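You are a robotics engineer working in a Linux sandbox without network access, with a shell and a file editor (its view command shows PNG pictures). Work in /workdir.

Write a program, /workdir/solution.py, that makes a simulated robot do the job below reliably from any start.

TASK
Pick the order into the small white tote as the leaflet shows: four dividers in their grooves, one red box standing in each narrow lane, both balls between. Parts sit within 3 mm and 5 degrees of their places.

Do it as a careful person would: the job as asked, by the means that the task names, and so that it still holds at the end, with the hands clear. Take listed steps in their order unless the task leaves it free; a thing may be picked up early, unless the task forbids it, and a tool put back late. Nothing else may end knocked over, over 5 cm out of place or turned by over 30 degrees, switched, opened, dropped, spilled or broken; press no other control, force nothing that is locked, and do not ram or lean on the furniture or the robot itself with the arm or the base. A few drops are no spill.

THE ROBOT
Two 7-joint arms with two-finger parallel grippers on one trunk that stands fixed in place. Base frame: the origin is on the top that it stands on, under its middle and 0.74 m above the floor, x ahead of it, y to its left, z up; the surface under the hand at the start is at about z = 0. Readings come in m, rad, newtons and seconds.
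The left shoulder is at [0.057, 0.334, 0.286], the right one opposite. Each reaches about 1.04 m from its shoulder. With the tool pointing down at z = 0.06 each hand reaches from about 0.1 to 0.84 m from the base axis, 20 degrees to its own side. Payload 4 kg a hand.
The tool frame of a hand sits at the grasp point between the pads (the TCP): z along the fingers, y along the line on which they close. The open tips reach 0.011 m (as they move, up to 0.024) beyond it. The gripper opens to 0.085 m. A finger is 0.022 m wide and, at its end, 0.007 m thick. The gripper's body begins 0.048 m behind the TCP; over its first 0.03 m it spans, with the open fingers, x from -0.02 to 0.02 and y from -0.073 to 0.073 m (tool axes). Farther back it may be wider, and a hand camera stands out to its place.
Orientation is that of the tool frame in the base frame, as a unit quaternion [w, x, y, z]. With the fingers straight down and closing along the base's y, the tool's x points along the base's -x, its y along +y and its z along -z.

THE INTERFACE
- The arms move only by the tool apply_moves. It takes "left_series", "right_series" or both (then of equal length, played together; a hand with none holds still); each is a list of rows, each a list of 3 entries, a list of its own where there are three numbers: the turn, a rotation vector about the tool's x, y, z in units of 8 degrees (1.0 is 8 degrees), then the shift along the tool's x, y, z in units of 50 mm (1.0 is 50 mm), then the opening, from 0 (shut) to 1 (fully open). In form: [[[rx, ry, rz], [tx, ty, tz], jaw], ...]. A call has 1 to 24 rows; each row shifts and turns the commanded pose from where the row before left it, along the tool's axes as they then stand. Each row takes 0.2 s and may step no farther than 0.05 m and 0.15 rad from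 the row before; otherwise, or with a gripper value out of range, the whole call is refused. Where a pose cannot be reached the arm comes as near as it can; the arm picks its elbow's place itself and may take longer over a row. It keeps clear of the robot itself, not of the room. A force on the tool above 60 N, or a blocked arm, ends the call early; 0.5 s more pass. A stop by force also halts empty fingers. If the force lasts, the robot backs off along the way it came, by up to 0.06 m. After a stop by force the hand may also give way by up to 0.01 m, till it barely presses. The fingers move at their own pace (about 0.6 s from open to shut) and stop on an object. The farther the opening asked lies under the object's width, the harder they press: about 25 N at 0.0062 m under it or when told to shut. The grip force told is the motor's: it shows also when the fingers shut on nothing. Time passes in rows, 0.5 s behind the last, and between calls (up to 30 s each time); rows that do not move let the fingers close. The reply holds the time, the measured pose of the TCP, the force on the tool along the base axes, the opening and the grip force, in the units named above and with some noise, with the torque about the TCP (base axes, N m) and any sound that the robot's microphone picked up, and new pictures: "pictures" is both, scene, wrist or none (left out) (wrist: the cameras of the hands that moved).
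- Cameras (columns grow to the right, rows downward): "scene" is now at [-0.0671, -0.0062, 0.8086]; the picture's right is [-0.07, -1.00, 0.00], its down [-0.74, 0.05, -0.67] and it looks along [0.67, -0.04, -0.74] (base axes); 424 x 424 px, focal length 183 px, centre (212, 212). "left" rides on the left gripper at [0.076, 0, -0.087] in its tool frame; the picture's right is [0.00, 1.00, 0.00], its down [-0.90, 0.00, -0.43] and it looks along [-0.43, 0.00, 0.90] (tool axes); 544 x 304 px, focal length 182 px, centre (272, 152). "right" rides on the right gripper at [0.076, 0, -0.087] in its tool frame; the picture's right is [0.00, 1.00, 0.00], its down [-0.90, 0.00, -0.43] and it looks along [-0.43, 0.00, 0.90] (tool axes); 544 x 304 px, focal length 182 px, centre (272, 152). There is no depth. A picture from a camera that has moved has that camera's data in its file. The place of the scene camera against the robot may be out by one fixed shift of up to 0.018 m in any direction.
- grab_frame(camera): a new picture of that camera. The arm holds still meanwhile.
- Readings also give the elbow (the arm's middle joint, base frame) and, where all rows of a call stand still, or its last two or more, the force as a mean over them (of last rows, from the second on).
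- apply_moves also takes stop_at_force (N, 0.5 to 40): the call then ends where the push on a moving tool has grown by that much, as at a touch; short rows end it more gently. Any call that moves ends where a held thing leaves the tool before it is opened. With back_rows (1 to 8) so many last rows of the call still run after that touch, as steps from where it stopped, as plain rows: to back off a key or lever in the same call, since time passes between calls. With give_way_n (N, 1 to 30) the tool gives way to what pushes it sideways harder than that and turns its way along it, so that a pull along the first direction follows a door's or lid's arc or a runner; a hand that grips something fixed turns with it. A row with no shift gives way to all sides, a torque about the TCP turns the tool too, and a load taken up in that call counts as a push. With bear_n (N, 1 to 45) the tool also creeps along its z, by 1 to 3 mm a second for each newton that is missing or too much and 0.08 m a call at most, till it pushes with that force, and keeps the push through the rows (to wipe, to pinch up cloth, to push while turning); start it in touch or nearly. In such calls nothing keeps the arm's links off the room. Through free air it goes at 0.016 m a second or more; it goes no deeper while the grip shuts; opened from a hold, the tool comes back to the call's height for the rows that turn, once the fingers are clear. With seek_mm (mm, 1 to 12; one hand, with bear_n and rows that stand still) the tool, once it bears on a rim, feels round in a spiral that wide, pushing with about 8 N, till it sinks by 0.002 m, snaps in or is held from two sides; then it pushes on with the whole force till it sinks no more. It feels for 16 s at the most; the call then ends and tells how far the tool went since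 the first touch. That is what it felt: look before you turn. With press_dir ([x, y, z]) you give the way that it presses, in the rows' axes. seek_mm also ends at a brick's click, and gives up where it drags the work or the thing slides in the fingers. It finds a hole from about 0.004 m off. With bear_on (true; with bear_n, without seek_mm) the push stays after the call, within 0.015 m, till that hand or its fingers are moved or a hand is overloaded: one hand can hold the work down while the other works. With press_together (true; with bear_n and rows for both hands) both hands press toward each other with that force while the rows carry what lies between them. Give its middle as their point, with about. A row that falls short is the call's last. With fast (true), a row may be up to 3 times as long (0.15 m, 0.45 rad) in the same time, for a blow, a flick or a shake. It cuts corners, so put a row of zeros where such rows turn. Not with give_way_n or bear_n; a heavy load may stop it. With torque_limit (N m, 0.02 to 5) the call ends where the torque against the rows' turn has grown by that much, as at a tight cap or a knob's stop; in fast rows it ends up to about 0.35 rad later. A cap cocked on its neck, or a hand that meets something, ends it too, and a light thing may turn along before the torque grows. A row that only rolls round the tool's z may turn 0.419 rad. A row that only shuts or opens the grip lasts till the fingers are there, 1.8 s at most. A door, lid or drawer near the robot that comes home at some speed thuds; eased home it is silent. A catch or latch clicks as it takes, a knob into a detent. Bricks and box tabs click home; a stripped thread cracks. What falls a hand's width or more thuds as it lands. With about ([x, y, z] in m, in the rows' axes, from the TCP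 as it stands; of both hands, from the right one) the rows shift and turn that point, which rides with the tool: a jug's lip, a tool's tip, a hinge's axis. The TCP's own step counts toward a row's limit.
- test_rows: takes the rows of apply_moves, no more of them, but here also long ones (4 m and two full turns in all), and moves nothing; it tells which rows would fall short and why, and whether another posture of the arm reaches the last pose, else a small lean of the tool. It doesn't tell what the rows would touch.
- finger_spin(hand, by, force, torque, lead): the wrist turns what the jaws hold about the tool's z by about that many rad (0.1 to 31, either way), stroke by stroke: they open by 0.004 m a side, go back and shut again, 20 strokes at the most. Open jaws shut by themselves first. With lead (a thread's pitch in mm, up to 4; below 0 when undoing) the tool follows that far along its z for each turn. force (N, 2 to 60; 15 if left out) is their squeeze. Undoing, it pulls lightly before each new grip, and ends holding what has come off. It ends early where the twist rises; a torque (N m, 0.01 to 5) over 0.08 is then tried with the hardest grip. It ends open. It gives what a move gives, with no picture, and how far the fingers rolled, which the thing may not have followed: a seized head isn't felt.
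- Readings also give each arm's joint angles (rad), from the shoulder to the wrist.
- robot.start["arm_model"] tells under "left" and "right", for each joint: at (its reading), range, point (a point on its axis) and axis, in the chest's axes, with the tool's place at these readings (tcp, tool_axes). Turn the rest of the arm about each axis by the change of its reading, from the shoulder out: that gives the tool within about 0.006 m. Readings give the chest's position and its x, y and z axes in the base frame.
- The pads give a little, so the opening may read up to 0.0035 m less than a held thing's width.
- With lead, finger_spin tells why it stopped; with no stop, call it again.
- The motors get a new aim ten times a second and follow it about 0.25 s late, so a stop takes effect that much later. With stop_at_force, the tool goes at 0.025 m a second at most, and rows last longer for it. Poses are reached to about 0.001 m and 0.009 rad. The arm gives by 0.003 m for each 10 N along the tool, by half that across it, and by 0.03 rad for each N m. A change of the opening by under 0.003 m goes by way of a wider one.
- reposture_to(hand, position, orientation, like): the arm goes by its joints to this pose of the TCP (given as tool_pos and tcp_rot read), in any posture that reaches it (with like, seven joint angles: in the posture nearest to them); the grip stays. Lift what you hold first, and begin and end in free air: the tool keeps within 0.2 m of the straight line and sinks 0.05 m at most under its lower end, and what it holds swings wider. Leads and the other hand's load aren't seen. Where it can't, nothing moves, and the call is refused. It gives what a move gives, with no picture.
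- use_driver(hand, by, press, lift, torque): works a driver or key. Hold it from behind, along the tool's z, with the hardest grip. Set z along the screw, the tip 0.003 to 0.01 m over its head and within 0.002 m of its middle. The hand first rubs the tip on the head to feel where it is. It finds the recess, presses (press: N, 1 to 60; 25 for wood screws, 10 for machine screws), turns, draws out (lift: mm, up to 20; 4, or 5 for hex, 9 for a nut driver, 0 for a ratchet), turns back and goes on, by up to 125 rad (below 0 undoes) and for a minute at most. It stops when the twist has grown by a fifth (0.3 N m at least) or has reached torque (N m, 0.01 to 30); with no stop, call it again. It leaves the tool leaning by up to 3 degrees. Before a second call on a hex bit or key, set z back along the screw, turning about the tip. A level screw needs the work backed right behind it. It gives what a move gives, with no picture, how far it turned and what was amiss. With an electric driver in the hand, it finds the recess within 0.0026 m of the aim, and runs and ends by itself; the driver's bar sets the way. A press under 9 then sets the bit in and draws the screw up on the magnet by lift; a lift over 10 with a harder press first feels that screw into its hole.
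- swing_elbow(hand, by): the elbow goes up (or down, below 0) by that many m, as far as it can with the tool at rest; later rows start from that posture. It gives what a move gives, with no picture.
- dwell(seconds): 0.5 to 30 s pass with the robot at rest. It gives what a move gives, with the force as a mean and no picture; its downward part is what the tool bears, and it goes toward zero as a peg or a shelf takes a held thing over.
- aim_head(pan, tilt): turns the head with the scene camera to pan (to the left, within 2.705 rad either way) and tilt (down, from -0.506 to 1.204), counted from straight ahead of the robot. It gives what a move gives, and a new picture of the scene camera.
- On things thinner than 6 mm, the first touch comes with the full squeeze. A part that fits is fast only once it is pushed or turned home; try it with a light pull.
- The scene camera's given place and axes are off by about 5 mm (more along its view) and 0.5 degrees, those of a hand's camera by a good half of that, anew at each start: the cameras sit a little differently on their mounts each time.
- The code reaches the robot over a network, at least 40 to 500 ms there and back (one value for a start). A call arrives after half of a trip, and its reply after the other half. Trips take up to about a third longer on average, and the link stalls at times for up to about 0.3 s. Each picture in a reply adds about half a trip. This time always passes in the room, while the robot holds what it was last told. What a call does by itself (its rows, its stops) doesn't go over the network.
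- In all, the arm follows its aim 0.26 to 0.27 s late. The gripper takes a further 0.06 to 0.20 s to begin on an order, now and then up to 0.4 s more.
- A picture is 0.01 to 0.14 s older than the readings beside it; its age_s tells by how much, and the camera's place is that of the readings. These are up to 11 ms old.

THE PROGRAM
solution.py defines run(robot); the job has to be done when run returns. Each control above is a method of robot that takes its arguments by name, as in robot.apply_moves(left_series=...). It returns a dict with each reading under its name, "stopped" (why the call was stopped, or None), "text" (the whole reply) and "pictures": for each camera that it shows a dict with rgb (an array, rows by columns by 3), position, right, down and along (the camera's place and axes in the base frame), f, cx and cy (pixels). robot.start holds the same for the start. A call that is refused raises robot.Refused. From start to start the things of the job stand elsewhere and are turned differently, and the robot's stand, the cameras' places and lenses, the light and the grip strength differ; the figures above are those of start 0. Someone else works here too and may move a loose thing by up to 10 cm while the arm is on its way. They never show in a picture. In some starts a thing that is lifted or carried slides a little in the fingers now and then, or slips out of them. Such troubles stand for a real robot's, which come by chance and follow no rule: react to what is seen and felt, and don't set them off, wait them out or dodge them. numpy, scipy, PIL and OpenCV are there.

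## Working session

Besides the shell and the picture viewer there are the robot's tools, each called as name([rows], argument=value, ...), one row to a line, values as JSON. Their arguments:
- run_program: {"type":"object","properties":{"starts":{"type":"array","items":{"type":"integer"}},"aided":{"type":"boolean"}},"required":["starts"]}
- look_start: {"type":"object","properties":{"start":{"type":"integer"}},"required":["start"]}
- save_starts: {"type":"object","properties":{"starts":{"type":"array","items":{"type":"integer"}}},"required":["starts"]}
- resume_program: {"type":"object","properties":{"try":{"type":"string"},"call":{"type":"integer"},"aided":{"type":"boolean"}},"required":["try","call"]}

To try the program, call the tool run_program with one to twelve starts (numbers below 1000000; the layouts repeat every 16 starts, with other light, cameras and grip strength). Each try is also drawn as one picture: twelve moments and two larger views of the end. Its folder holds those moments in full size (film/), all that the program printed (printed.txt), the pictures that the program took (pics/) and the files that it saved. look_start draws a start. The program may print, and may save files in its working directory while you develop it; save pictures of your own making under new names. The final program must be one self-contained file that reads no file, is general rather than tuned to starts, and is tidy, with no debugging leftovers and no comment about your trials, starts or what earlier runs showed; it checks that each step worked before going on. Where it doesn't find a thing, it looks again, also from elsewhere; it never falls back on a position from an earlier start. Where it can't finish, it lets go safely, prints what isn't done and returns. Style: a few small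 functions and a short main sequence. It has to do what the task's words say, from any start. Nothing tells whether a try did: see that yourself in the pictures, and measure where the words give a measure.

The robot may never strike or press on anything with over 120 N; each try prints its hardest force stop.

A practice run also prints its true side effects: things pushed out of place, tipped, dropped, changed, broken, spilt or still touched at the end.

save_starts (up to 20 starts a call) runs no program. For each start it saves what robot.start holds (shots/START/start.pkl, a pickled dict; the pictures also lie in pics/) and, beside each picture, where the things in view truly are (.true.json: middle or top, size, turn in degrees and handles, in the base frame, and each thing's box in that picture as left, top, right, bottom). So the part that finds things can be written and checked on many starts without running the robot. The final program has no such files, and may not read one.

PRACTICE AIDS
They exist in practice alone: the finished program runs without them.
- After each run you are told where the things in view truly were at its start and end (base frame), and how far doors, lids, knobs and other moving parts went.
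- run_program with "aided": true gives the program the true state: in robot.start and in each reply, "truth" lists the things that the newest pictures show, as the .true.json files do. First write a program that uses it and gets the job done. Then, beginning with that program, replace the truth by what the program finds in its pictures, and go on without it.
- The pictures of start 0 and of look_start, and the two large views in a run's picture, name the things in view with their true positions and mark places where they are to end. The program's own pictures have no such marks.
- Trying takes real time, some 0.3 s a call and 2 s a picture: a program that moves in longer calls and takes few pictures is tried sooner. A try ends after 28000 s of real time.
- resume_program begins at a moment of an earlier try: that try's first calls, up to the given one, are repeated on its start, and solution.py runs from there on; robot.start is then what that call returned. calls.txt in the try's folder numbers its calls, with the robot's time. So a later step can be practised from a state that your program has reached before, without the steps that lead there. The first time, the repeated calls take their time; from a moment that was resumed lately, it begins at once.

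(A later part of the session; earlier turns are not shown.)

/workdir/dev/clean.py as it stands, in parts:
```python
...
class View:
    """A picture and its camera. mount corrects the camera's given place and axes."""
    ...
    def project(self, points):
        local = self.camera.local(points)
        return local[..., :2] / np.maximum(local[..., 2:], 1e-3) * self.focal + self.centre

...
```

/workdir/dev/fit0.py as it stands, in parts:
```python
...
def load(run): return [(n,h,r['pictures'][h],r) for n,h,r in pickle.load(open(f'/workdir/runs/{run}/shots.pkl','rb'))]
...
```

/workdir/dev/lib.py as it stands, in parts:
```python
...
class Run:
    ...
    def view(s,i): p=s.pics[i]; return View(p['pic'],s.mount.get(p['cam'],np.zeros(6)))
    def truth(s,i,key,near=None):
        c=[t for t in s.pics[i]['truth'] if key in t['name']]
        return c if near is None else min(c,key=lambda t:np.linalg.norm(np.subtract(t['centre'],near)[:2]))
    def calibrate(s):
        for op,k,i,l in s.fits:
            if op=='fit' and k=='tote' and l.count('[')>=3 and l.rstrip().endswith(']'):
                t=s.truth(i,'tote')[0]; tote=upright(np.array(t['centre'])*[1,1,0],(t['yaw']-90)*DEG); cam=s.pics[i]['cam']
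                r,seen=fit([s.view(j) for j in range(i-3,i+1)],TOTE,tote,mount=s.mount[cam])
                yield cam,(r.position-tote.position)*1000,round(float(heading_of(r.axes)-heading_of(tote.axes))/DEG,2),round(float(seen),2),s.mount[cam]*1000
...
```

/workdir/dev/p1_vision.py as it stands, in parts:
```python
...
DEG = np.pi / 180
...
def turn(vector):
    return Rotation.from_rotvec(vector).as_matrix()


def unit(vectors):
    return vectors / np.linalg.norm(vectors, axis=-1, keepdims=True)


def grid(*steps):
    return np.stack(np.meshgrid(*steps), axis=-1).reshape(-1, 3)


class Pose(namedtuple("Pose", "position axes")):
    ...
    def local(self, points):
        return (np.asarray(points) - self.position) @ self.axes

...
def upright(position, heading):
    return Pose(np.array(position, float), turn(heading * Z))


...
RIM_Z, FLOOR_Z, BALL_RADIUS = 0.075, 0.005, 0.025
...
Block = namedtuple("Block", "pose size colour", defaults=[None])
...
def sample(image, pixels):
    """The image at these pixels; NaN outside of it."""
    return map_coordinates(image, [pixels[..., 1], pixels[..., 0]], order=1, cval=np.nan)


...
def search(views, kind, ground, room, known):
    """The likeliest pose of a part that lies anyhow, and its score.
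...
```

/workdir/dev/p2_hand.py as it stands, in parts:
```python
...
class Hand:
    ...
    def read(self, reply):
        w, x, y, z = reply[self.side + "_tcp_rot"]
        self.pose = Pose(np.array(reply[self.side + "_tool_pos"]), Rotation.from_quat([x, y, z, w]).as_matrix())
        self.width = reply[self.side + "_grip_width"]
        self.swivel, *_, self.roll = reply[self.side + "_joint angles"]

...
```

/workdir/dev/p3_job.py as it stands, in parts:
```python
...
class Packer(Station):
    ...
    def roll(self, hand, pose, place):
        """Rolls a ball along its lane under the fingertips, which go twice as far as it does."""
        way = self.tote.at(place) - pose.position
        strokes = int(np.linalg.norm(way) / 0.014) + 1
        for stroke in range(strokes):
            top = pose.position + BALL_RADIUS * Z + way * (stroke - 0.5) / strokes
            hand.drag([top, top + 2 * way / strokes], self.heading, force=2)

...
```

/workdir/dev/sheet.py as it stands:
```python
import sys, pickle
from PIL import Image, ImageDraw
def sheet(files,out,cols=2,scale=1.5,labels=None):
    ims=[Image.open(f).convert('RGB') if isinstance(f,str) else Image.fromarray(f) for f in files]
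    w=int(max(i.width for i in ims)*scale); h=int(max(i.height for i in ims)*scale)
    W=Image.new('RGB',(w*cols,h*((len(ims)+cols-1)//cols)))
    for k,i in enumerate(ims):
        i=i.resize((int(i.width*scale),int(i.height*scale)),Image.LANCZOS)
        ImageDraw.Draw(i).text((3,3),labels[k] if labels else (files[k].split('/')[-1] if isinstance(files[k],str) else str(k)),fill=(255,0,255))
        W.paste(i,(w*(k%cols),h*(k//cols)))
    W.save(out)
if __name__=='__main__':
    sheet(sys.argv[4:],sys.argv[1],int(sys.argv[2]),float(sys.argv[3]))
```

```bash
cd /workdir/runs/016_start1; n=$(grep -n "> roll" log.txt | head -1 | cut -d: -f1); sed -n "$((n-16)),$((n+42))p" log.txt | cut -c1-170
```

```text
 927.2 > sits #462 red box
 927.2 > pack #462 red box -0.0875
 929.5    #463 l [-19.  -87.5 208. ] err [-1.   1.2 -0.1] w 85.2 j7 -0.58 F [-0.6 -0.1 -0.2]  
 931.1    pic 81 left
 931.1 fit tote [474.9  97.    0. ] 0.11 seen 0.65 moved [ 0.2 -0.1  0. ] err [-0.1 -1.   0. ] yaw 0.1 tilt 0
 931.1 fit red box [473.3   9.7  50. ] -0.52 seen 0.85 moved [-1.6  0.2  0. ] err [-0.7 -1.3 -0. ] yaw -0.5 tilt 90
 931.1 > sits #465 red box
 931.1 > pack #465 football 0.029
 934.1    #466 l [-20.  -85.9 208.1] err [ 0.2 -0.9  0.1] w 85.2 j7 -0.58 F [-0.1 -0.2  0.3]  
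 935.7    #467 l [-16. -10. 158.] err [-0.7 -0.1  0.9] w 85.2 j7 -0.43 F [ 0.3  0.3 -0.6]  
 937.4    pic 82 left
 939.6    #470 l [-56.  10. 158.] err [-0.8 -0.4  0.1] w 85.2 j7 -0.43 F [-0.5  0.2 -1.1]  
 941.1    pic 83 left
 941.1 fit tote [474.6  97.    0. ] 0.22 seen 0.53 moved [-0.3 -0.   0. ] err [-0.4 -1.   0. ] yaw 0.2 tilt 0
 941.1 search football 0.36 at [30.2 -2.4 30. ] up  err [-0.2 -1.3  0. ] yaw -41.4 tilt 45 room (0.04, 0.01, 0) 9s
 941.1 > sits #472 football
 941.1 > roll #472 left
 952.5    #473 l [-56.4   9.6 157.9] err [ 0.  -0.1  0. ] w 0.2 j7 -0.43 F [-0.4 -0.2 -0.6]  
 954.1    #474 l [ 30.7  -3.6 150. ] err [ 1.  -0.7 -0.5] w 0.2 j7 -0.36 F [ 0.1  0.1 -0.1]  
 955.6    #475 l [30.7 -3.6 90.8] err [1.  1.6 1.2] w 0.2 j7 -0.34 F [-0.6 -0.7  0.8]  
 956.9    #476 l [30.7 -3.6 90.8] err [-0.3  0.   0.1] w 0.2 j7 -0.34 F [ 0.  -0.4 -0.4]  
 958.8    TEXT touch
 958.8    #477 l [30.7 -3.6 68.8] err [-0.8 -0.1 10.1] w 0.2 j7 -0.34 F [-0.5  0.2  1. ] 2 
 960.3    #478 l [28.4  1.2 78.9] err [ 0.3 -0.8 -0.2] w 0.2 j7 -0.33 F [ 0.9 -1.   1.8]  bear
 962.1    #479 l [ 28.7   0.4 150. ] err [-0.5  0.8 -0.6] w 0.2 j7 -0.36 F [0.6 0.4 0.2]  
 963.9    #480 l [ 28.2   1.2 149.4] err [ 0.  -0.1 -0.7] w 85.3 j7 -0.36 F [ 0.1 -0.4  0.1]  
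 965.4    #481 l [-16. -10. 158.] err [-0.2  0.7  1.8] w 85.3 j7 -0.43 F [-0.4 -1.2  0.5]  
 967.0    pic 84 left
 969.2    #484 l [-56.  10. 158.] err [ 0.9  0.2 -1.9] w 85.3 j7 -0.44 F [-0.5 -0.1 -0.5]  
 970.7    pic 85 left
 970.7 fit tote [474.6  97.3   0. ] 0.13 seen 0.49 moved [0.  0.3 0. ] err [-0.4 -0.7  0. ] yaw 0.1 tilt 0
 970.7 search football 0.35 at [26.7  0.6 30. ] up  err [-2.7 -0.   0. ] yaw 34.1 tilt 48 room (0.04, 0.01, 0) 7s
 970.7 > sits #486 football
 970.7 > roll #486 left
 980.8    #487 l [-55.    9.8 156.1] err [0. 0. 0.] w 0.0 j7 -0.44 F [-0.3  0.3 -0.1]  
 982.4    #488 l [ 25.5   0.9 150. ] err [0.4 0.4 1. ] w 0.0 j7 -0.36 F [-0.5 -0.3 -0.1]  
 983.8    #489 l [25.5  0.9 90.8] err [-0.1 -1.5 -0.7] w 0.0 j7 -0.35 F [-0.1 -0.2 -0.4]  
 985.1    #490 l [25.5  0.9 90.8] err [-0.6  0.2 -0.2] w 0.0 j7 -0.35 F [-0.5 -0.6  0.9]  
 987.1    TEXT touch
 987.1    #491 l [25.5  0.9 68.8] err [-0.7 -0.1  9.9] w 0.0 j7 -0.35 F [ 0.  -0.4  0.4] 2 
 988.5    #492 l [30.2 -0.3 78.7] err [-0.2 -0.5 -0.1] w 0.0 j7 -0.35 F [ 0.4 -0.4  3.7]  bear
 990.4    #493 l [ 30.   -0.9 150. ] err [-0.3 -1.3 -2.2] w 0.0 j7 -0.37 F [0.6 0.1 0.3]  
 992.5    #494 l [ 29.7  -2.2 147.8] err [ 0.3 -0.2  0. ] w 84.7 j7 -0.37 F [ 0.1 -0.8 -0.4]  
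 993.9    #495 l [-16. -10. 158.] err [-0.4  1.5  0.7] w 84.7 j7 -0.44 F [-0.5  0.  -0.2]  
 995.4    pic 86 left
 997.7    #498 l [-56.  10. 158.] err [ 0.5 -0.8 -0.1] w 84.7 j7 -0.45 F [-0.8 -0.3 -0.1]  
 999.2    pic 87 left
 999.2 fit tote [474.5  97.1   0. ] 0.20 seen 0.54 moved [-0.1 -0.1  0. ] err [-0.5 -0.9  0. ] yaw 0.2 tilt 0
 999.2 search football 0.34 at [30.3 -0.1 30. ] up  err [-1.2 -0.9  0. ] yaw 31.0 tilt 49 room (0.04, 0.01, 0) 8s
 999.2 > sits #500 football
 999.2 > pack #500 pink ball -0.029
1009.0    #501 l [-54.9   9.3 157.9] err [0.  0.  0.1] w 84.7 j7 -0.45 F [ 0.2  0.4 -0.2]  
1010.2    #502 l [-45. -10. 158.] err [-1.1 -0.3  0.9] w 84.7 j7 -0.48 F [ 0.3  0.1 -0.1]  
1011.7    pic 88 left
1014.0    #505 l [-85.  10. 158.] err [ 0.1 -0.2 -1.4] w 84.7 j7 -0.50 F [-0.6  0.1 -0.7]  
1015.5    pic 89 left
1015.5 fit tote [474.8  97.5   0. ] 0.33 seen 0.39 moved [0.3 0.4 0. ] err [-0.2 -0.5  0. ] yaw 0.3 tilt 0
1015.5 search pink ball 0.89 at [-29.2  -1.   30. ] up  err [-1.4 -0.6  0. ] yaw 5.5 tilt 48 room (0.04, 0.01, 0) 7s
1015.5 > sits #507 pink ball
```

```bash
cd /workdir/dev; cat lib.py
cat > /tmp/v.py <<'E'
import pickle,cv2,numpy as np,sys
sys.path.insert(0,'/workdir/dev')
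from clean import *
out=[]
for run,ids in (("016_start1",(82,84,85,87)),("016_start37",None),("016_start2",None)):
    P=pickle.load(open(f'/workdir/runs/{run}/pics.pkl','rb'))
    if ids is None:
        k=[i for i,p in enumerate(P) if 'search' in p and p['search'][1]=='football' and p['search'][3][2]==0]
        ids=[k[0]-1,k[0],k[-1]-1,k[-1]]
    row=[]
    for i in ids:
        p=P[i]; v=View(p['pic']); t=[t for t in p['truth'] if 'football' in t['name']][0]
        c=v.project(np.array(t['centre'])).round().astype(int)
        im=p['pic']['rgb'][max(c[1]-40,0):c[1]+40,c[0]-40:c[0]+40]
        row.append(cv2.resize(np.ascontiguousarray(im),(320,320),interpolation=cv2.INTER_CUBIC))
    out.append(np.hstack(row))
cv2.imwrite('/tmp/balls.png',np.vstack(out)[...,::-1])
E
python /tmp/v.py
```

```text
import pickle, re, sys, glob, time
exec(open('/workdir/dev/p1_vision.py').read())
from sheet import sheet
np.set_printoptions(suppress=True,precision=1,linewidth=180)
class Run:
    def __init__(s,name):
        s.name=name; s.pics=pickle.load(open(f'/workdir/runs/{name}/pics.pkl','rb')); s.log=open(f'/workdir/runs/{name}/log.txt').read().split('\n')
        s.mount={'left':np.zeros(6),'right':np.zeros(6)}; s.fits=[]; last=None
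        for l in s.log:
            m=re.search(r'pic (\d+) (\w+)',l)
            if m: last=int(m[1])
            m=re.match(r'\s*[\d.]+ (fit|spot) (tote|divider|red box|football|pink ball)',l)
            if m: s.fits.append((m[1],m[2],last,l))
    def view(s,i): p=s.pics[i]; return View(p['pic'],s.mount.get(p['cam'],np.zeros(6)))
    def truth(s,i,key,near=None):
        c=[t for t in s.pics[i]['truth'] if key in t['name']]
        return c if near is None else min(c,key=lambda t:np.linalg.norm(np.subtract(t['centre'],near)[:2]))
    def calibrate(s):
        for op,k,i,l in s.fits:
            if op=='fit' and k=='tote' and l.count('[')>=3 and l.rstrip().endswith(']'):
                t=s.truth(i,'tote')[0]; tote=upright(np.array(t['centre'])*[1,1,0],(t['yaw']-90)*DEG); cam=s.pics[i]['cam']
                r,seen=fit([s.view(j) for j in range(i-3,i+1)],TOTE,tote,mount=s.mount[cam])
                yield cam,(r.position-tote.position)*1000,round(float(heading_of(r.axes)-heading_of(tote.axes))/DEG,2),round(float(seen),2),s.mount[cam]*1000
def overlay(view,kind,pose,k=5,pad=14,reach=2):
    px=view.project(outline_in(view,kind,pose)[0]); e,n,f=find_edges(view,kind,pose,reach)
    lo=np.maximum(px.min(0)-pad,0).astype(int); hi=np.minimum(px.max(0)+pad,view.rgb.shape[1::-1]).astype(int)
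    im=cv2.resize((255*view.rgb[lo[1]:hi[1],lo[0]:hi[0]]).astype(np.uint8),None,fx=k,fy=k,interpolation=cv2.INTER_CUBIC)
    for p,q,ok in zip(px,e,f):
        cv2.circle(im,tuple(((p-lo+.5)*k).astype(int).tolist()),1,(0,255,0),-1)
        if ok: cv2.circle(im,tuple(((q-lo+.5)*k).astype(int).tolist()),1,(0,0,255),-1)
    return im
def draw(view, kind, pose):
    c = view.project(pose.at(grid(*[[-.5,.5]]*3) * kind.size)); im = cv2.resize((view.rgb * 255).astype(np.uint8), None, fx=2, fy=2, interpolation=cv2.INTER_CUBIC)
    q = ((c + .5) * 2).astype(int)
    if is_ball(kind):
        m=((view.project(pose.position)+.5)*2).astype(int); cv2.circle(im,tuple(m.tolist()),int(2*view.focal*.025/view.camera.local(pose.position)[2]),(0,255,0),1)
    else:
        for a in range(8):
            for b in (1, 2, 4):
                if not a & b: cv2.line(im, tuple(q[a].tolist()), tuple(q[a | b].tolist()), (0, 255, 0), 1)
    if kind is DIVIDER:
        for p in view.project(pose.at(kind.skin[-12:,:3])): cv2.circle(im, tuple(((p + .5) * 2).astype(int).tolist()), 1, (0, 0, 255), -1)
    m = q.mean(0).astype(int); x0 = int(np.clip(m[0] - 150, 0, im.shape[1] - 300)); y0 = int(np.clip(m[1] - 130, 0, im.shape[0] - 260))
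    return im[y0:y0 + 260, x0:x0 + 300]
KINDS={k.name:k for k in (DIVIDER,BOX,FOOTBALL,PINK_BALL)}
def key(kind): return {'pink ball':'toy ball'}.get(kind.name,kind.name)
def scene(r, idx):
    t = [t for i in idx for t in r.truth(i, 'tote')][0]; tote = upright(np.array(t['centre']) * [1, 1, 0], (t['yaw'] - 90) * DEG)
    known = tote_blocks(tote); stray = []
    for kk in (DIVIDER, BOX):
        for t in {tuple(np.round(t['centre'], 2)): t for i in idx for t in r.truth(i, kk.name)}.values():
            q = tote.local(t['centre']); ys = (0.035, 0.07) if kk is DIVIDER else (0.0525, 0.0875)
            standing = (abs(q[1]) > 0.2 or min(abs(abs(q[1]) - y) for y in ys) < .004) and abs(q[2] - (0.036 if kk is DIVIDER else 0.05)) < 0.0008
            if standing: known.append(Block(upright(t['centre'], (t['yaw'] - (90 if kk is DIVIDER else 0)) * DEG), kk.size, kk.colour))
            else: stray.append((kk, t))
    return tote, known, stray
```

View /tmp/balls.png

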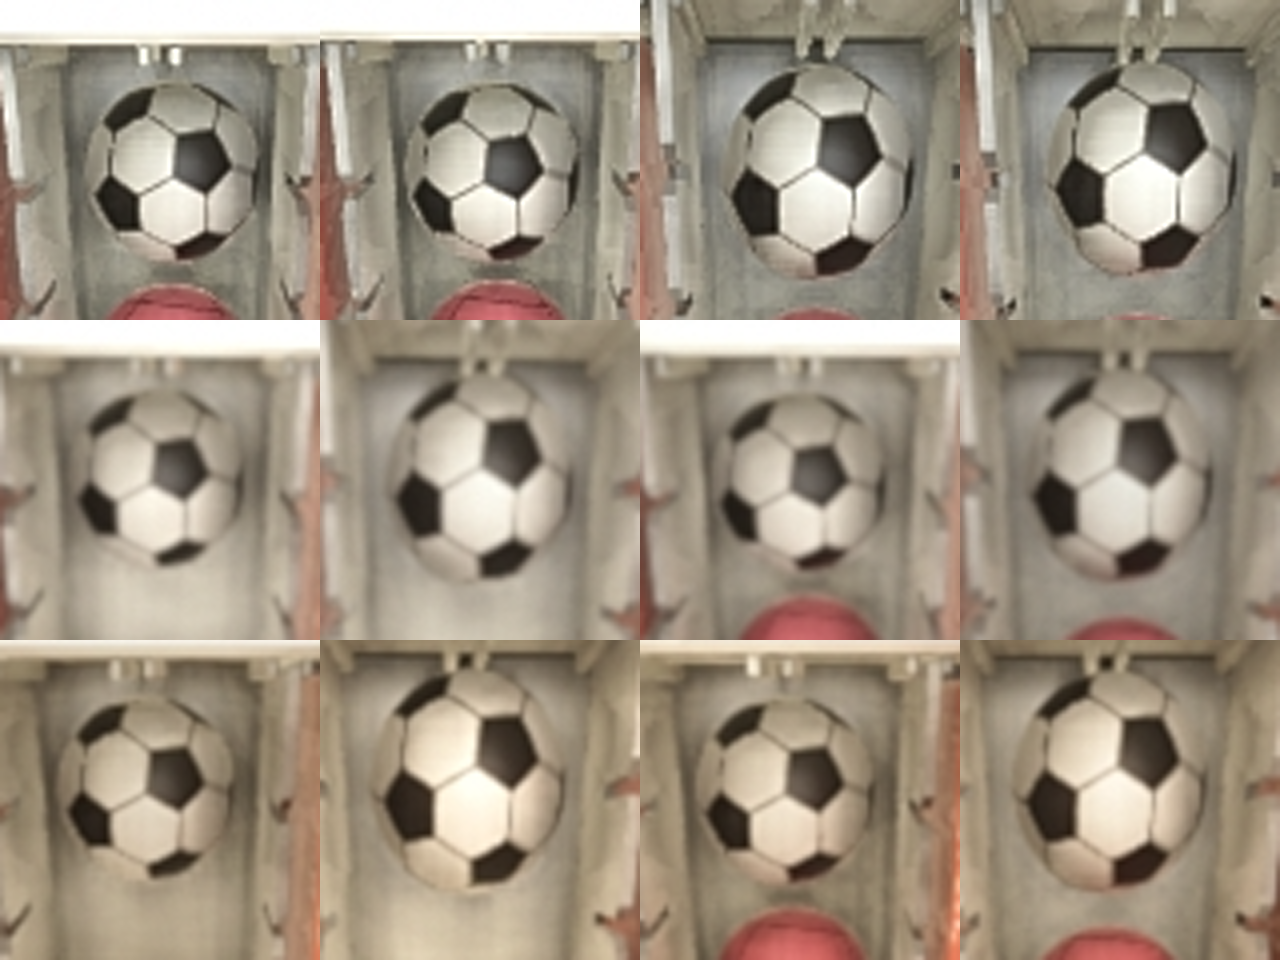

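```bash
cd /workdir/dev; cat > t_foot.py <<'E'
exec(open('/workdir/dev/lib.py').read())
import os
cases=[]
for name in ("016_start1","016_start2","016_start37"):
    r=Run(name); list(r.calibrate())
    for i,p in enumerate(r.pics):
        if 'search' in p and p['search'][1]=='football' and p['search'][3][2]==0:
            n,k,ground,room,known,pose,s=p['search']
            known=[Block(Pose(*b[0]),b[1],b[2] and globals()[b[2]]) for b in known]
            tote=Pose(ground[0]-FLOOR_Z*Z,ground[1]); T=r.truth(i,'tote')[0]; tt=upright(np.array(T['centre'])*[1,1,0],(T['yaw']-90)*DEG)
            true=tt.local(r.truth(i,'football')[0]['centre'])
            cases.append((name,i,[r.view(j) for j in range(i-n+1,i+1)],tote,known,Pose(*pose),true))
pickle.dump([(a,b,[dict(v.__dict__,given=tuple(v.given),camera=tuple(v.camera)) for v in vs],tuple(t),None,tuple(p),tr) for a,b,vs,t,k,p,tr in cases],open('/tmp/foot.pkl','wb'))
for name,i,views,tote,known,pose,true in cases: print(name,i,true*1000,(tote.local(pose.position)-true)*1000)
E
python t_foot.py; nproc
```

```text
016_start1 68 [30. -2. 30.] [-2.1  0.2  0. ]
016_start1 83 [30. -2. 30.] [ 0.2 -0.4  0. ]
016_start1 85 [29.  0. 30.] [-2.3  0.6  0. ]
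016_start1 87 [31.  0. 30.] [-0.7 -0.1  0. ]
016_start2 61 [30.  0. 30.] [-1.2  1.4  0. ]
016_start2 78 [30.  0. 30.] [-0.8 -1.3  0. ]
016_start37 60 [31.  1. 30.] [-1.2  0.9  0. ]
016_start37 75 [31.  1. 30.] [-1.7  1.4 -0. ]
016_start37 77 [30. -1. 30.] [-1.2 -3.  -0. ]
016_start37 79 [30.  2. 30.] [-1.5 -0.5 -0. ]
2
```

```bash
cd /workdir/dev; cat > t_foot2.py <<'E'
exec(open('/workdir/dev/lib.py').read())
cases=[]
for a,b,vs,t,_,p,tr in pickle.load(open('/tmp/foot.pkl','rb')):
    V=[]
    for d in vs:
        v=View.__new__(View); v.__dict__=d; v.camera=Pose(*v.camera); V.append(v)
    cases.append((a,b,V,Pose(*t),Pose(*p),tr))
def pattern(out, soft, k=0.974):
    pent = unit(np.array([np.roll([0, s, 1.618], j) for s in (1, -1) for j in range(3)]))
    hexa = unit(np.vstack([grid(1,(1,-1),(1,-1)), [np.roll([0, s*1.618, 0.618], j) for s in (1, -1) for j in range(3)]]))
    return 0.5+0.5*np.tanh((k*np.abs(out@pent.T).max(axis=-1)-np.abs(out@hexa.T).max(axis=-1))/soft)
def polish(views, pose, k=0.974, edge=0.3, soft=0.03):
    n=1500; h=np.linspace(-1,1,n); an=2.4*np.arange(n); out=np.c_[np.sqrt(1-h**2)[:,None]*np.c_[np.cos(an),np.sin(an)],h]
    def placed(v): return Pose(pose.position+0.001*np.r_[v[:2],0], pose.axes@turn(0.04*v[2:]))
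    def misses(v):
        p=placed(v); res=[]
        for view in views:
            facing=out@unit(view.camera.position-pose.position); o=out[facing>edge]
            seen=sample(view.rgb[...,0],view.project(p.position+BALL_RADIUS*o))
            white=1-pattern(o@p.axes,soft,k)
            A=np.c_[np.ones(len(o)),white,white[:,None]*o]
            res.append((seen-A@np.linalg.lstsq(A,seen,rcond=None)[0])*np.sqrt(facing[facing>edge]))
        return np.concatenate(res)
    r=least_squares(misses,np.zeros(5),diff_step=None,method='lm')
    return placed(r.x), np.sqrt(np.mean(r.fun**2))
if __name__=='__main__':
  for kw in (dict(),dict(k=1.0),dict(k=0.96),dict(edge=0.15),dict(edge=0.45),dict(soft=0.015),dict(soft=0.05)):
    E=[];R=[];t0=time.time()
    for a,b,V,tote,pose,true in cases:
        p,rms=polish(V,pose,**kw); E.append((tote.local(p.position)-true)[:2]*1000); R.append(rms)
    E=np.array(E); print(kw,'mean',E.mean(0),'sd',E.std(0).round(2).tolist(),'max',abs(E).max(0),'rms %.4f'%np.mean(R),'%.1fs'%((time.time()-t0)/len(E)))
    if not kw: print(E.T)
E
python t_foot2.py
```

```text
{} mean [-1.2 -0.1] sd [0.66, 1.25] max [2.3 2.9] rms 0.0559 0.2s
[[-2.1  0.1 -2.3 -0.7 -1.2 -0.8 -1.2 -1.7 -1.1 -1.5]
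 [ 0.2 -0.4  0.6 -0.1  1.4 -1.2  1.   1.4 -2.9 -0.5]]
{'k': 1.0} mean [-1.3 -0.1] sd [0.68, 1.24] max [2.4 2.9] rms 0.0724 0.2s
{'k': 0.96} mean [-1.2 -0.1] sd [0.68, 1.25] max [2.3 2.9] rms 0.0600 0.2s
{'edge': 0.15} mean [-1.2 -0.1] sd [0.67, 1.24] max [2.3 2.9] rms 0.0620 0.2s
{'edge': 0.45} mean [-1.2 -0.1] sd [0.68, 1.26] max [2.3 3. ] rms 0.0489 0.2s
{'soft': 0.015} mean [-1.2 -0.1] sd [0.67, 1.25] max [2.3 2.9] rms 0.0603 0.3s
{'soft': 0.05} mean [-1.3 -0.1] sd [0.66, 1.24] max [2.3 2.9] rms 0.0576 0.3s
```

```bash
cd /workdir/dev; sed -i 's/sample(view.rgb\[...,0\],/sample(view.rgb[...,0].astype(float),/' t_foot2.py; python t_foot2.py
```

```text
{} mean [-0.9  0.1] sd [0.29, 0.43] max [1.3 0.6] rms 0.0520 0.5s
[[-1.2 -0.7 -1.3 -0.5 -0.5 -0.8 -0.7 -1.1 -1.2 -0.9]
 [ 0.5  0.5  0.4 -0.4 -0.1 -0.5  0.5  0.4 -0.6  0.4]]
{'k': 1.0} mean [-0.9  0.3] sd [0.64, 0.57] max [2.4 0.9] rms 0.0692 0.6s
{'k': 0.96} mean [-0.9  0. ] sd [0.29, 0.44] max [1.4 0.8] rms 0.0563 0.5s
{'edge': 0.15} mean [-1.1 -0. ] sd [0.34, 0.41] max [1.5 0.8] rms 0.0589 0.4s
{'edge': 0.45} mean [-0.8  0.3] sd [0.29, 0.36] max [1.3 0.8] rms 0.0448 0.7s
{'soft': 0.015} mean [-1.   0.2] sd [0.37, 0.45] max [1.5 0.8] rms 0.0566 0.7s
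{'soft': 0.05} mean [-0.9  0.1] sd [0.31, 0.43] max [1.4 0.7] rms 0.0541 0.3s
```

```bash
cd /workdir/runs; python - <<'E'
import re,glob,numpy as np
np.set_printoptions(precision=2,suppress=True)
S={}
for f in sorted(glob.glob('01[236]_*/log.txt')):
    yaw=-45 if int(f.split('start')[1].split('/')[0])%16==6 else 0
    c,s=np.cos(np.radians(yaw)),np.sin(np.radians(yaw)); per={}
    for l in open(f):
        m=re.search(r'(fit|search) (tote|divider|red box|football|pink ball).*err \[([^\]]*)\]',l)
        if m:
            e=np.array(m[3].split(),float)[:2]
            if np.abs(e).max()<4: per.setdefault(m[1]+' '+m[2],[]).append([c*e[0]+s*e[1],-s*e[0]+c*e[1]])
    for k,v in per.items(): S.setdefault(k,[]).append(np.mean(v,0))
for k,v in S.items(): print(k,len(v),np.mean(v,0),np.std(v,0))
E
grep -h "search.*ball" 016_*/log.txt | cut -c1-130
```

```text
fit tote 28 [-0.13 -0.  ] [0.49 0.64]
fit divider 27 [-0.39  0.13] [0.55 0.53]
fit red box 23 [-0.08 -0.18] [0.72 0.77]
fit football 12 [-0.6   0.52] [0.63 0.45]
fit pink ball 12 [-0.33  0.28] [0.58 0.55]
search football 3 [-0.83  0.2 ] [0.46 0.51]
search pink ball 3 [-0.83  0.02] [0.48 0.46]
search red box 2 [2.1 0.2] [0.1 0.5]
 692.0 search football -0.13 at [-139.8 -281.8   55. ] up  err [-260.  -504.8   26. ] yaw 42.9 tilt 46 room (0.14, 0.15, 0.03) 9s
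 722.0 search football 0.54 at [120.9 222.1  30.8] up  err [-0.1 -0.4  1.8] yaw -25.0 tilt 46 room (0.14, 0.15, 0.03) 13s
 750.7 search football 0.83 at [120.9 222.5  29.9] up  err [-0.1 -0.1  0.9] yaw -36.7 tilt 46 room (0.035, 0.035, 0.03) 10s
 804.0 search football 0.36 at [27.9 -1.8 30. ] up  err [-2.  -0.4  0. ] yaw -42.9 tilt 45 room (0.04, 0.01, 0) 8s
 827.3 search pink ball 0.45 at [120.  312.3  27.8] up  err [ 0.1 -0.3 -1.2] yaw -19.2 tilt 46 room (0.14, 0.15, 0.03) 12s
 854.3 search pink ball 0.86 at [119.  311.5  26.5] up  err [-1.  -1.1 -2.5] yaw 23.0 tilt 46 room (0.035, 0.035, 0.03) 11s
 904.5 search pink ball 0.88 at [-29.1  -0.8  30. ] up  err [-1.4 -0.4  0. ] yaw -15.2 tilt 48 room (0.04, 0.01, 0) 9s
 941.1 search football 0.36 at [30.2 -2.4 30. ] up  err [-0.2 -1.3  0. ] yaw -41.4 tilt 45 room (0.04, 0.01, 0) 9s
 970.7 search football 0.35 at [26.7  0.6 30. ] up  err [-2.7 -0.   0. ] yaw 34.1 tilt 48 room (0.04, 0.01, 0) 7s
 999.2 search football 0.34 at [30.3 -0.1 30. ] up  err [-1.2 -0.9  0. ] yaw 31.0 tilt 49 room (0.04, 0.01, 0) 8s
1015.5 search pink ball 0.89 at [-29.2  -1.   30. ] up  err [-1.4 -0.6  0. ] yaw 5.5 tilt 48 room (0.04, 0.01, 0) 7s
 631.8 search football -0.19 at [-139.6 -283.2   46. ] up  err [-257.6 -502.2   17. ] yaw -15.9 tilt 46 room (0.14, 0.15, 0.03) 9s
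 658.9 search football 0.37 at [120.4 218.4  29.5] up  err [-0.8  1.   0.5] yaw -5.6 tilt 46 room (0.14, 0.15, 0.03) 9s
 681.9 search football 0.65 at [120.  218.3  29.8] up  err [-1.2  1.   0.8] yaw -3.1 tilt 46 room (0.035, 0.035, 0.03) 10s
 728.1 search football 0.29 at [28.8  1.4 30. ] up  err [-1.7  1.6  0. ] yaw -3.8 tilt 44 room (0.04, 0.01, 0) 8s
 752.0 search pink ball 0.49 at [119.4 308.7  27.1] up  err [-1.4  0.3 -1.9] yaw -17.9 tilt 46 room (0.14, 0.15, 0.03) 9s
 774.8 search pink ball 0.96 at [119.1 308.7  27.7] up  err [-1.7  0.3 -1.3] yaw -3.4 tilt 46 room (0.035, 0.035, 0.03) 11s
 827.9 search pink ball 0.94 at [-28.7  -1.   30. ] up  err [-1.4 -0.2  0. ] yaw -7.6 tilt 46 room (0.04, 0.01, 0) 8s
 914.4 search football 0.30 at [29.2 -1.3 30. ] up  err [-1.3 -1.2  0. ] yaw 44.1 tilt 44 room (0.04, 0.01, 0) 9s
 932.1 search pink ball 0.93 at [-28.5  -0.8  30. ] up  err [-1.   0.3  0. ] yaw -23.6 tilt 46 room (0.04, 0.01, 0) 8s
 571.7 search football -0.45 at [ 130.5 -386.    25. ] up  err [  14.2 -604.5   -4. ] yaw -25.0 tilt 46 room (0.14, 0.15, 0.03) 12
 602.9 search football 0.50 at [121.9 219.2  30.1] up  err [2.2 0.7 1.1] yaw -5.0 tilt 46 room (0.14, 0.15, 0.03) 9s
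 624.9 search football 0.66 at [119.8 219.3  28.2] up  err [ 0.1  0.7 -0.8] yaw -3.4 tilt 46 room (0.035, 0.035, 0.03) 9s
 668.0 search football 0.23 at [29.8  1.9 30. ] up  err [-0.7  1.6  0. ] yaw 44.2 tilt 47 room (0.04, 0.01, 0) 8s
 689.6 search pink ball 0.53 at [120.2 308.7  27.7] up  err [ 0.5  0.6 -1.3] yaw 24.6 tilt 46 room (0.14, 0.15, 0.03) 12s
 714.3 search pink ball 0.93 at [119.9 308.8  27.9] up  err [ 0.1  0.8 -1.1] yaw -25.8 tilt 46 room (0.035, 0.035, 0.03) 9s
 758.3 search pink ball 0.91 at [-29.   -0.2  30. ] up  err [-0.7  0.5  0. ] yaw 29.5 tilt 45 room (0.04, 0.01, 0) 7s
 803.1 search football 0.19 at [29.3  2.4 30. ] up  err [-1.1  2.2  0. ] yaw -2.9 tilt 47 room (0.04, 0.01, 0) 9s
 832.9 search football 0.25 at [28.8 -4.  30. ] up  err [-0.6 -2.2  0. ] yaw -40.5 tilt 41 room (0.04, 0.01, 0) 9s
 860.6 search football 0.22 at [28.5  1.5 30. ] up  err [-1.   0.1  0. ] yaw -40.9 tilt 49 room (0.04, 0.01, 0) 10s
 877.8 search pink ball 0.91 at [-29.1  -0.4  30. ] up  err [-0.7  0.1  0. ] yaw 10.0 tilt 45 room (0.04, 0.01, 0) 9s
```

```bash
cd /workdir/runs; grep -h "EV" 016_start2/log.txt; grep -E "fit red box|SLIP|> take|> put" 016_start2/log.txt | cut -c1-140 | tail -32; echo; grep -hE "fit (divider|red box)" 016_*/log.txt | awk '{for(i=1;i<=NF;i++) if($i=="seen") print $3, $(i+1)}' | sort | uniq -c | awk '{printf "%s:%s(%s) ", $2,$3,$1}'
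```

```text
 945.9 EV D D D D R R R tool SLIP(put) off[-1, 4, 0] miss off[-1, 4, 0] miss off[-1, 4, 0] miss R F P R R off[2, -1, 0] R R F P elbow 0.56
 401.4 fit red box [426.6 103.2  50. ] 0.12 seen 0.78 moved [ 1.3 -0.9  0. ] err [-0.4  0.2 -0. ] yaw 0.1 tilt 90
 412.5 fit red box [ 423.8 -266.7   50. ] 0.07 seen 0.97 moved [-2.   3.3  0. ] err [-1.2  0.3 -0. ] yaw 0.1 tilt 90
 412.5 > take #232
 428.1 > put #242 right red box
 454.6 fit red box [426.7  -2.   50. ] -0.01 seen 0.88 moved [ 1.2 -1.6  0. ] err [-1.3  1.  -0. ] yaw -0.0 tilt 90
 459.7 fit red box [ 423.9 -321.3   50. ] 179.88 seen 1.00 moved [-0.4  2.7  0. ] err [-1.1  0.7 -0. ] yaw -0.1 tilt 90
 459.7 > take #262
 472.1 > put #270 right red box
 474.5 SLIP
 478.5 fit red box [424.5 -31.8  50. ] 0.43 seen 0.54 moved [-1.1  4.   0. ] err [ -3.5 -28.8  -0. ] yaw 0.4 tilt 90
 478.5 > take #274
 492.4 fit red box [425.1 -31.2  50. ] 0.24 seen 0.49 moved [-0.4  4.3  0. ] err [ -2.9 -28.2  -0. ] yaw 0.2 tilt 90
 492.4 > take #284
 505.1 fit red box [424.3 -31.1  50. ] 0.11 seen 0.50 moved [-1.4  4.4  0. ] err [ -3.7 -29.1  -0. ] yaw 0.1 tilt 90
 505.1 > take #293
 518.7 fit red box [423.3 -32.3  50. ] 1.14 seen 0.35 moved [-2.   3.2  0. ] err [ -4.7 -30.3  -0. ] yaw 1.1 tilt 90
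 575.5 fit red box [ 427.  -320.9   50. ] 1.70 seen 1.00 moved [-0.7  2.2  0. ] err [-1.   1.1 -0. ] yaw -0.3 tilt 90
 575.5 > take #334
 590.3 > put #343 right red box
 614.6 fit red box [426.3 -36.7  50. ] -0.38 seen 0.66 moved [ 0.9 -1.1  0. ] err [-0.7  1.3 -0. ] yaw -0.4 tilt 90
 681.9 > take #390
 706.2 > put #399 left football
 774.8 > take #435
 801.8 > put #444 left pink ball
 841.2 fit red box [424.5 139.   50. ] 0.72 seen 0.88 moved [-0.5  0.7  0. ] err [-1.5  0.  -0. ] yaw -0.3 tilt 90
 845.4 fit red box [426.2 102.7  50. ] 0.00 seen 0.75 moved [ 0.9 -1.   0. ] err [-0.8 -0.3  0. ] yaw 0.0 tilt 90
 857.8 fit red box [427.9  -1.2  50. ] 0.77 seen 0.79 moved [2.3 0.2 0. ] err [-0.1  0.8  0. ] yaw 0.8 tilt 90
 857.8 > take #474
 869.0 > put #480 right red box
 892.9 fit red box [426.4   0.8  50. ] -0.38 seen 0.81 moved [0.5 1.2 0. ] err [-0.6  0.8 -0. ] yaw -0.4 tilt 90
 896.3 fit red box [425.5 -37.6  50. ] -0.14 seen 0.76 moved [-0.1 -2.1  0. ] err [-1.5  0.4 -0. ] yaw -0.1 tilt 90
 945.9 EV D D D D R R R tool SLIP(put) off[-1, 4, 0] miss off[-1, 4, 0] miss off[-1, 4, 0] miss R F P R R off[2, -1, 0] R R F P elbow 0.56

divider:0.29(1) divider:0.34(2) divider:0.57(1) divider:0.68(1) divider:0.69(2) divider:0.71(1) divider:0.75(1) divider:0.78(1) divider:0.79(2) divider:0.82(1) divider:0.85(4) divider:0.87(4) divider:0.88(3) divider:0.90(2) divider:0.91(6) divider:0.93(2) divider:0.94(2) divider:0.96(1) divider:0.97(1) red:0.31(1) red:0.35(1) red:0.43(1) red:0.49(2) red:0.50(2) red:0.54(1) red:0.65(1) red:0.66(2) red:0.71(2) red:0.75(2) red:0.76(3) red:0.78(4) red:0.79(1) red:0.81(1) red:0.82(3) red:0.84(1) red:0.85(1) red:0.88(2) red:0.91(2) red:0.96(1) red:0.97(2) red:0.99(2) red:1.00(10) 
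```

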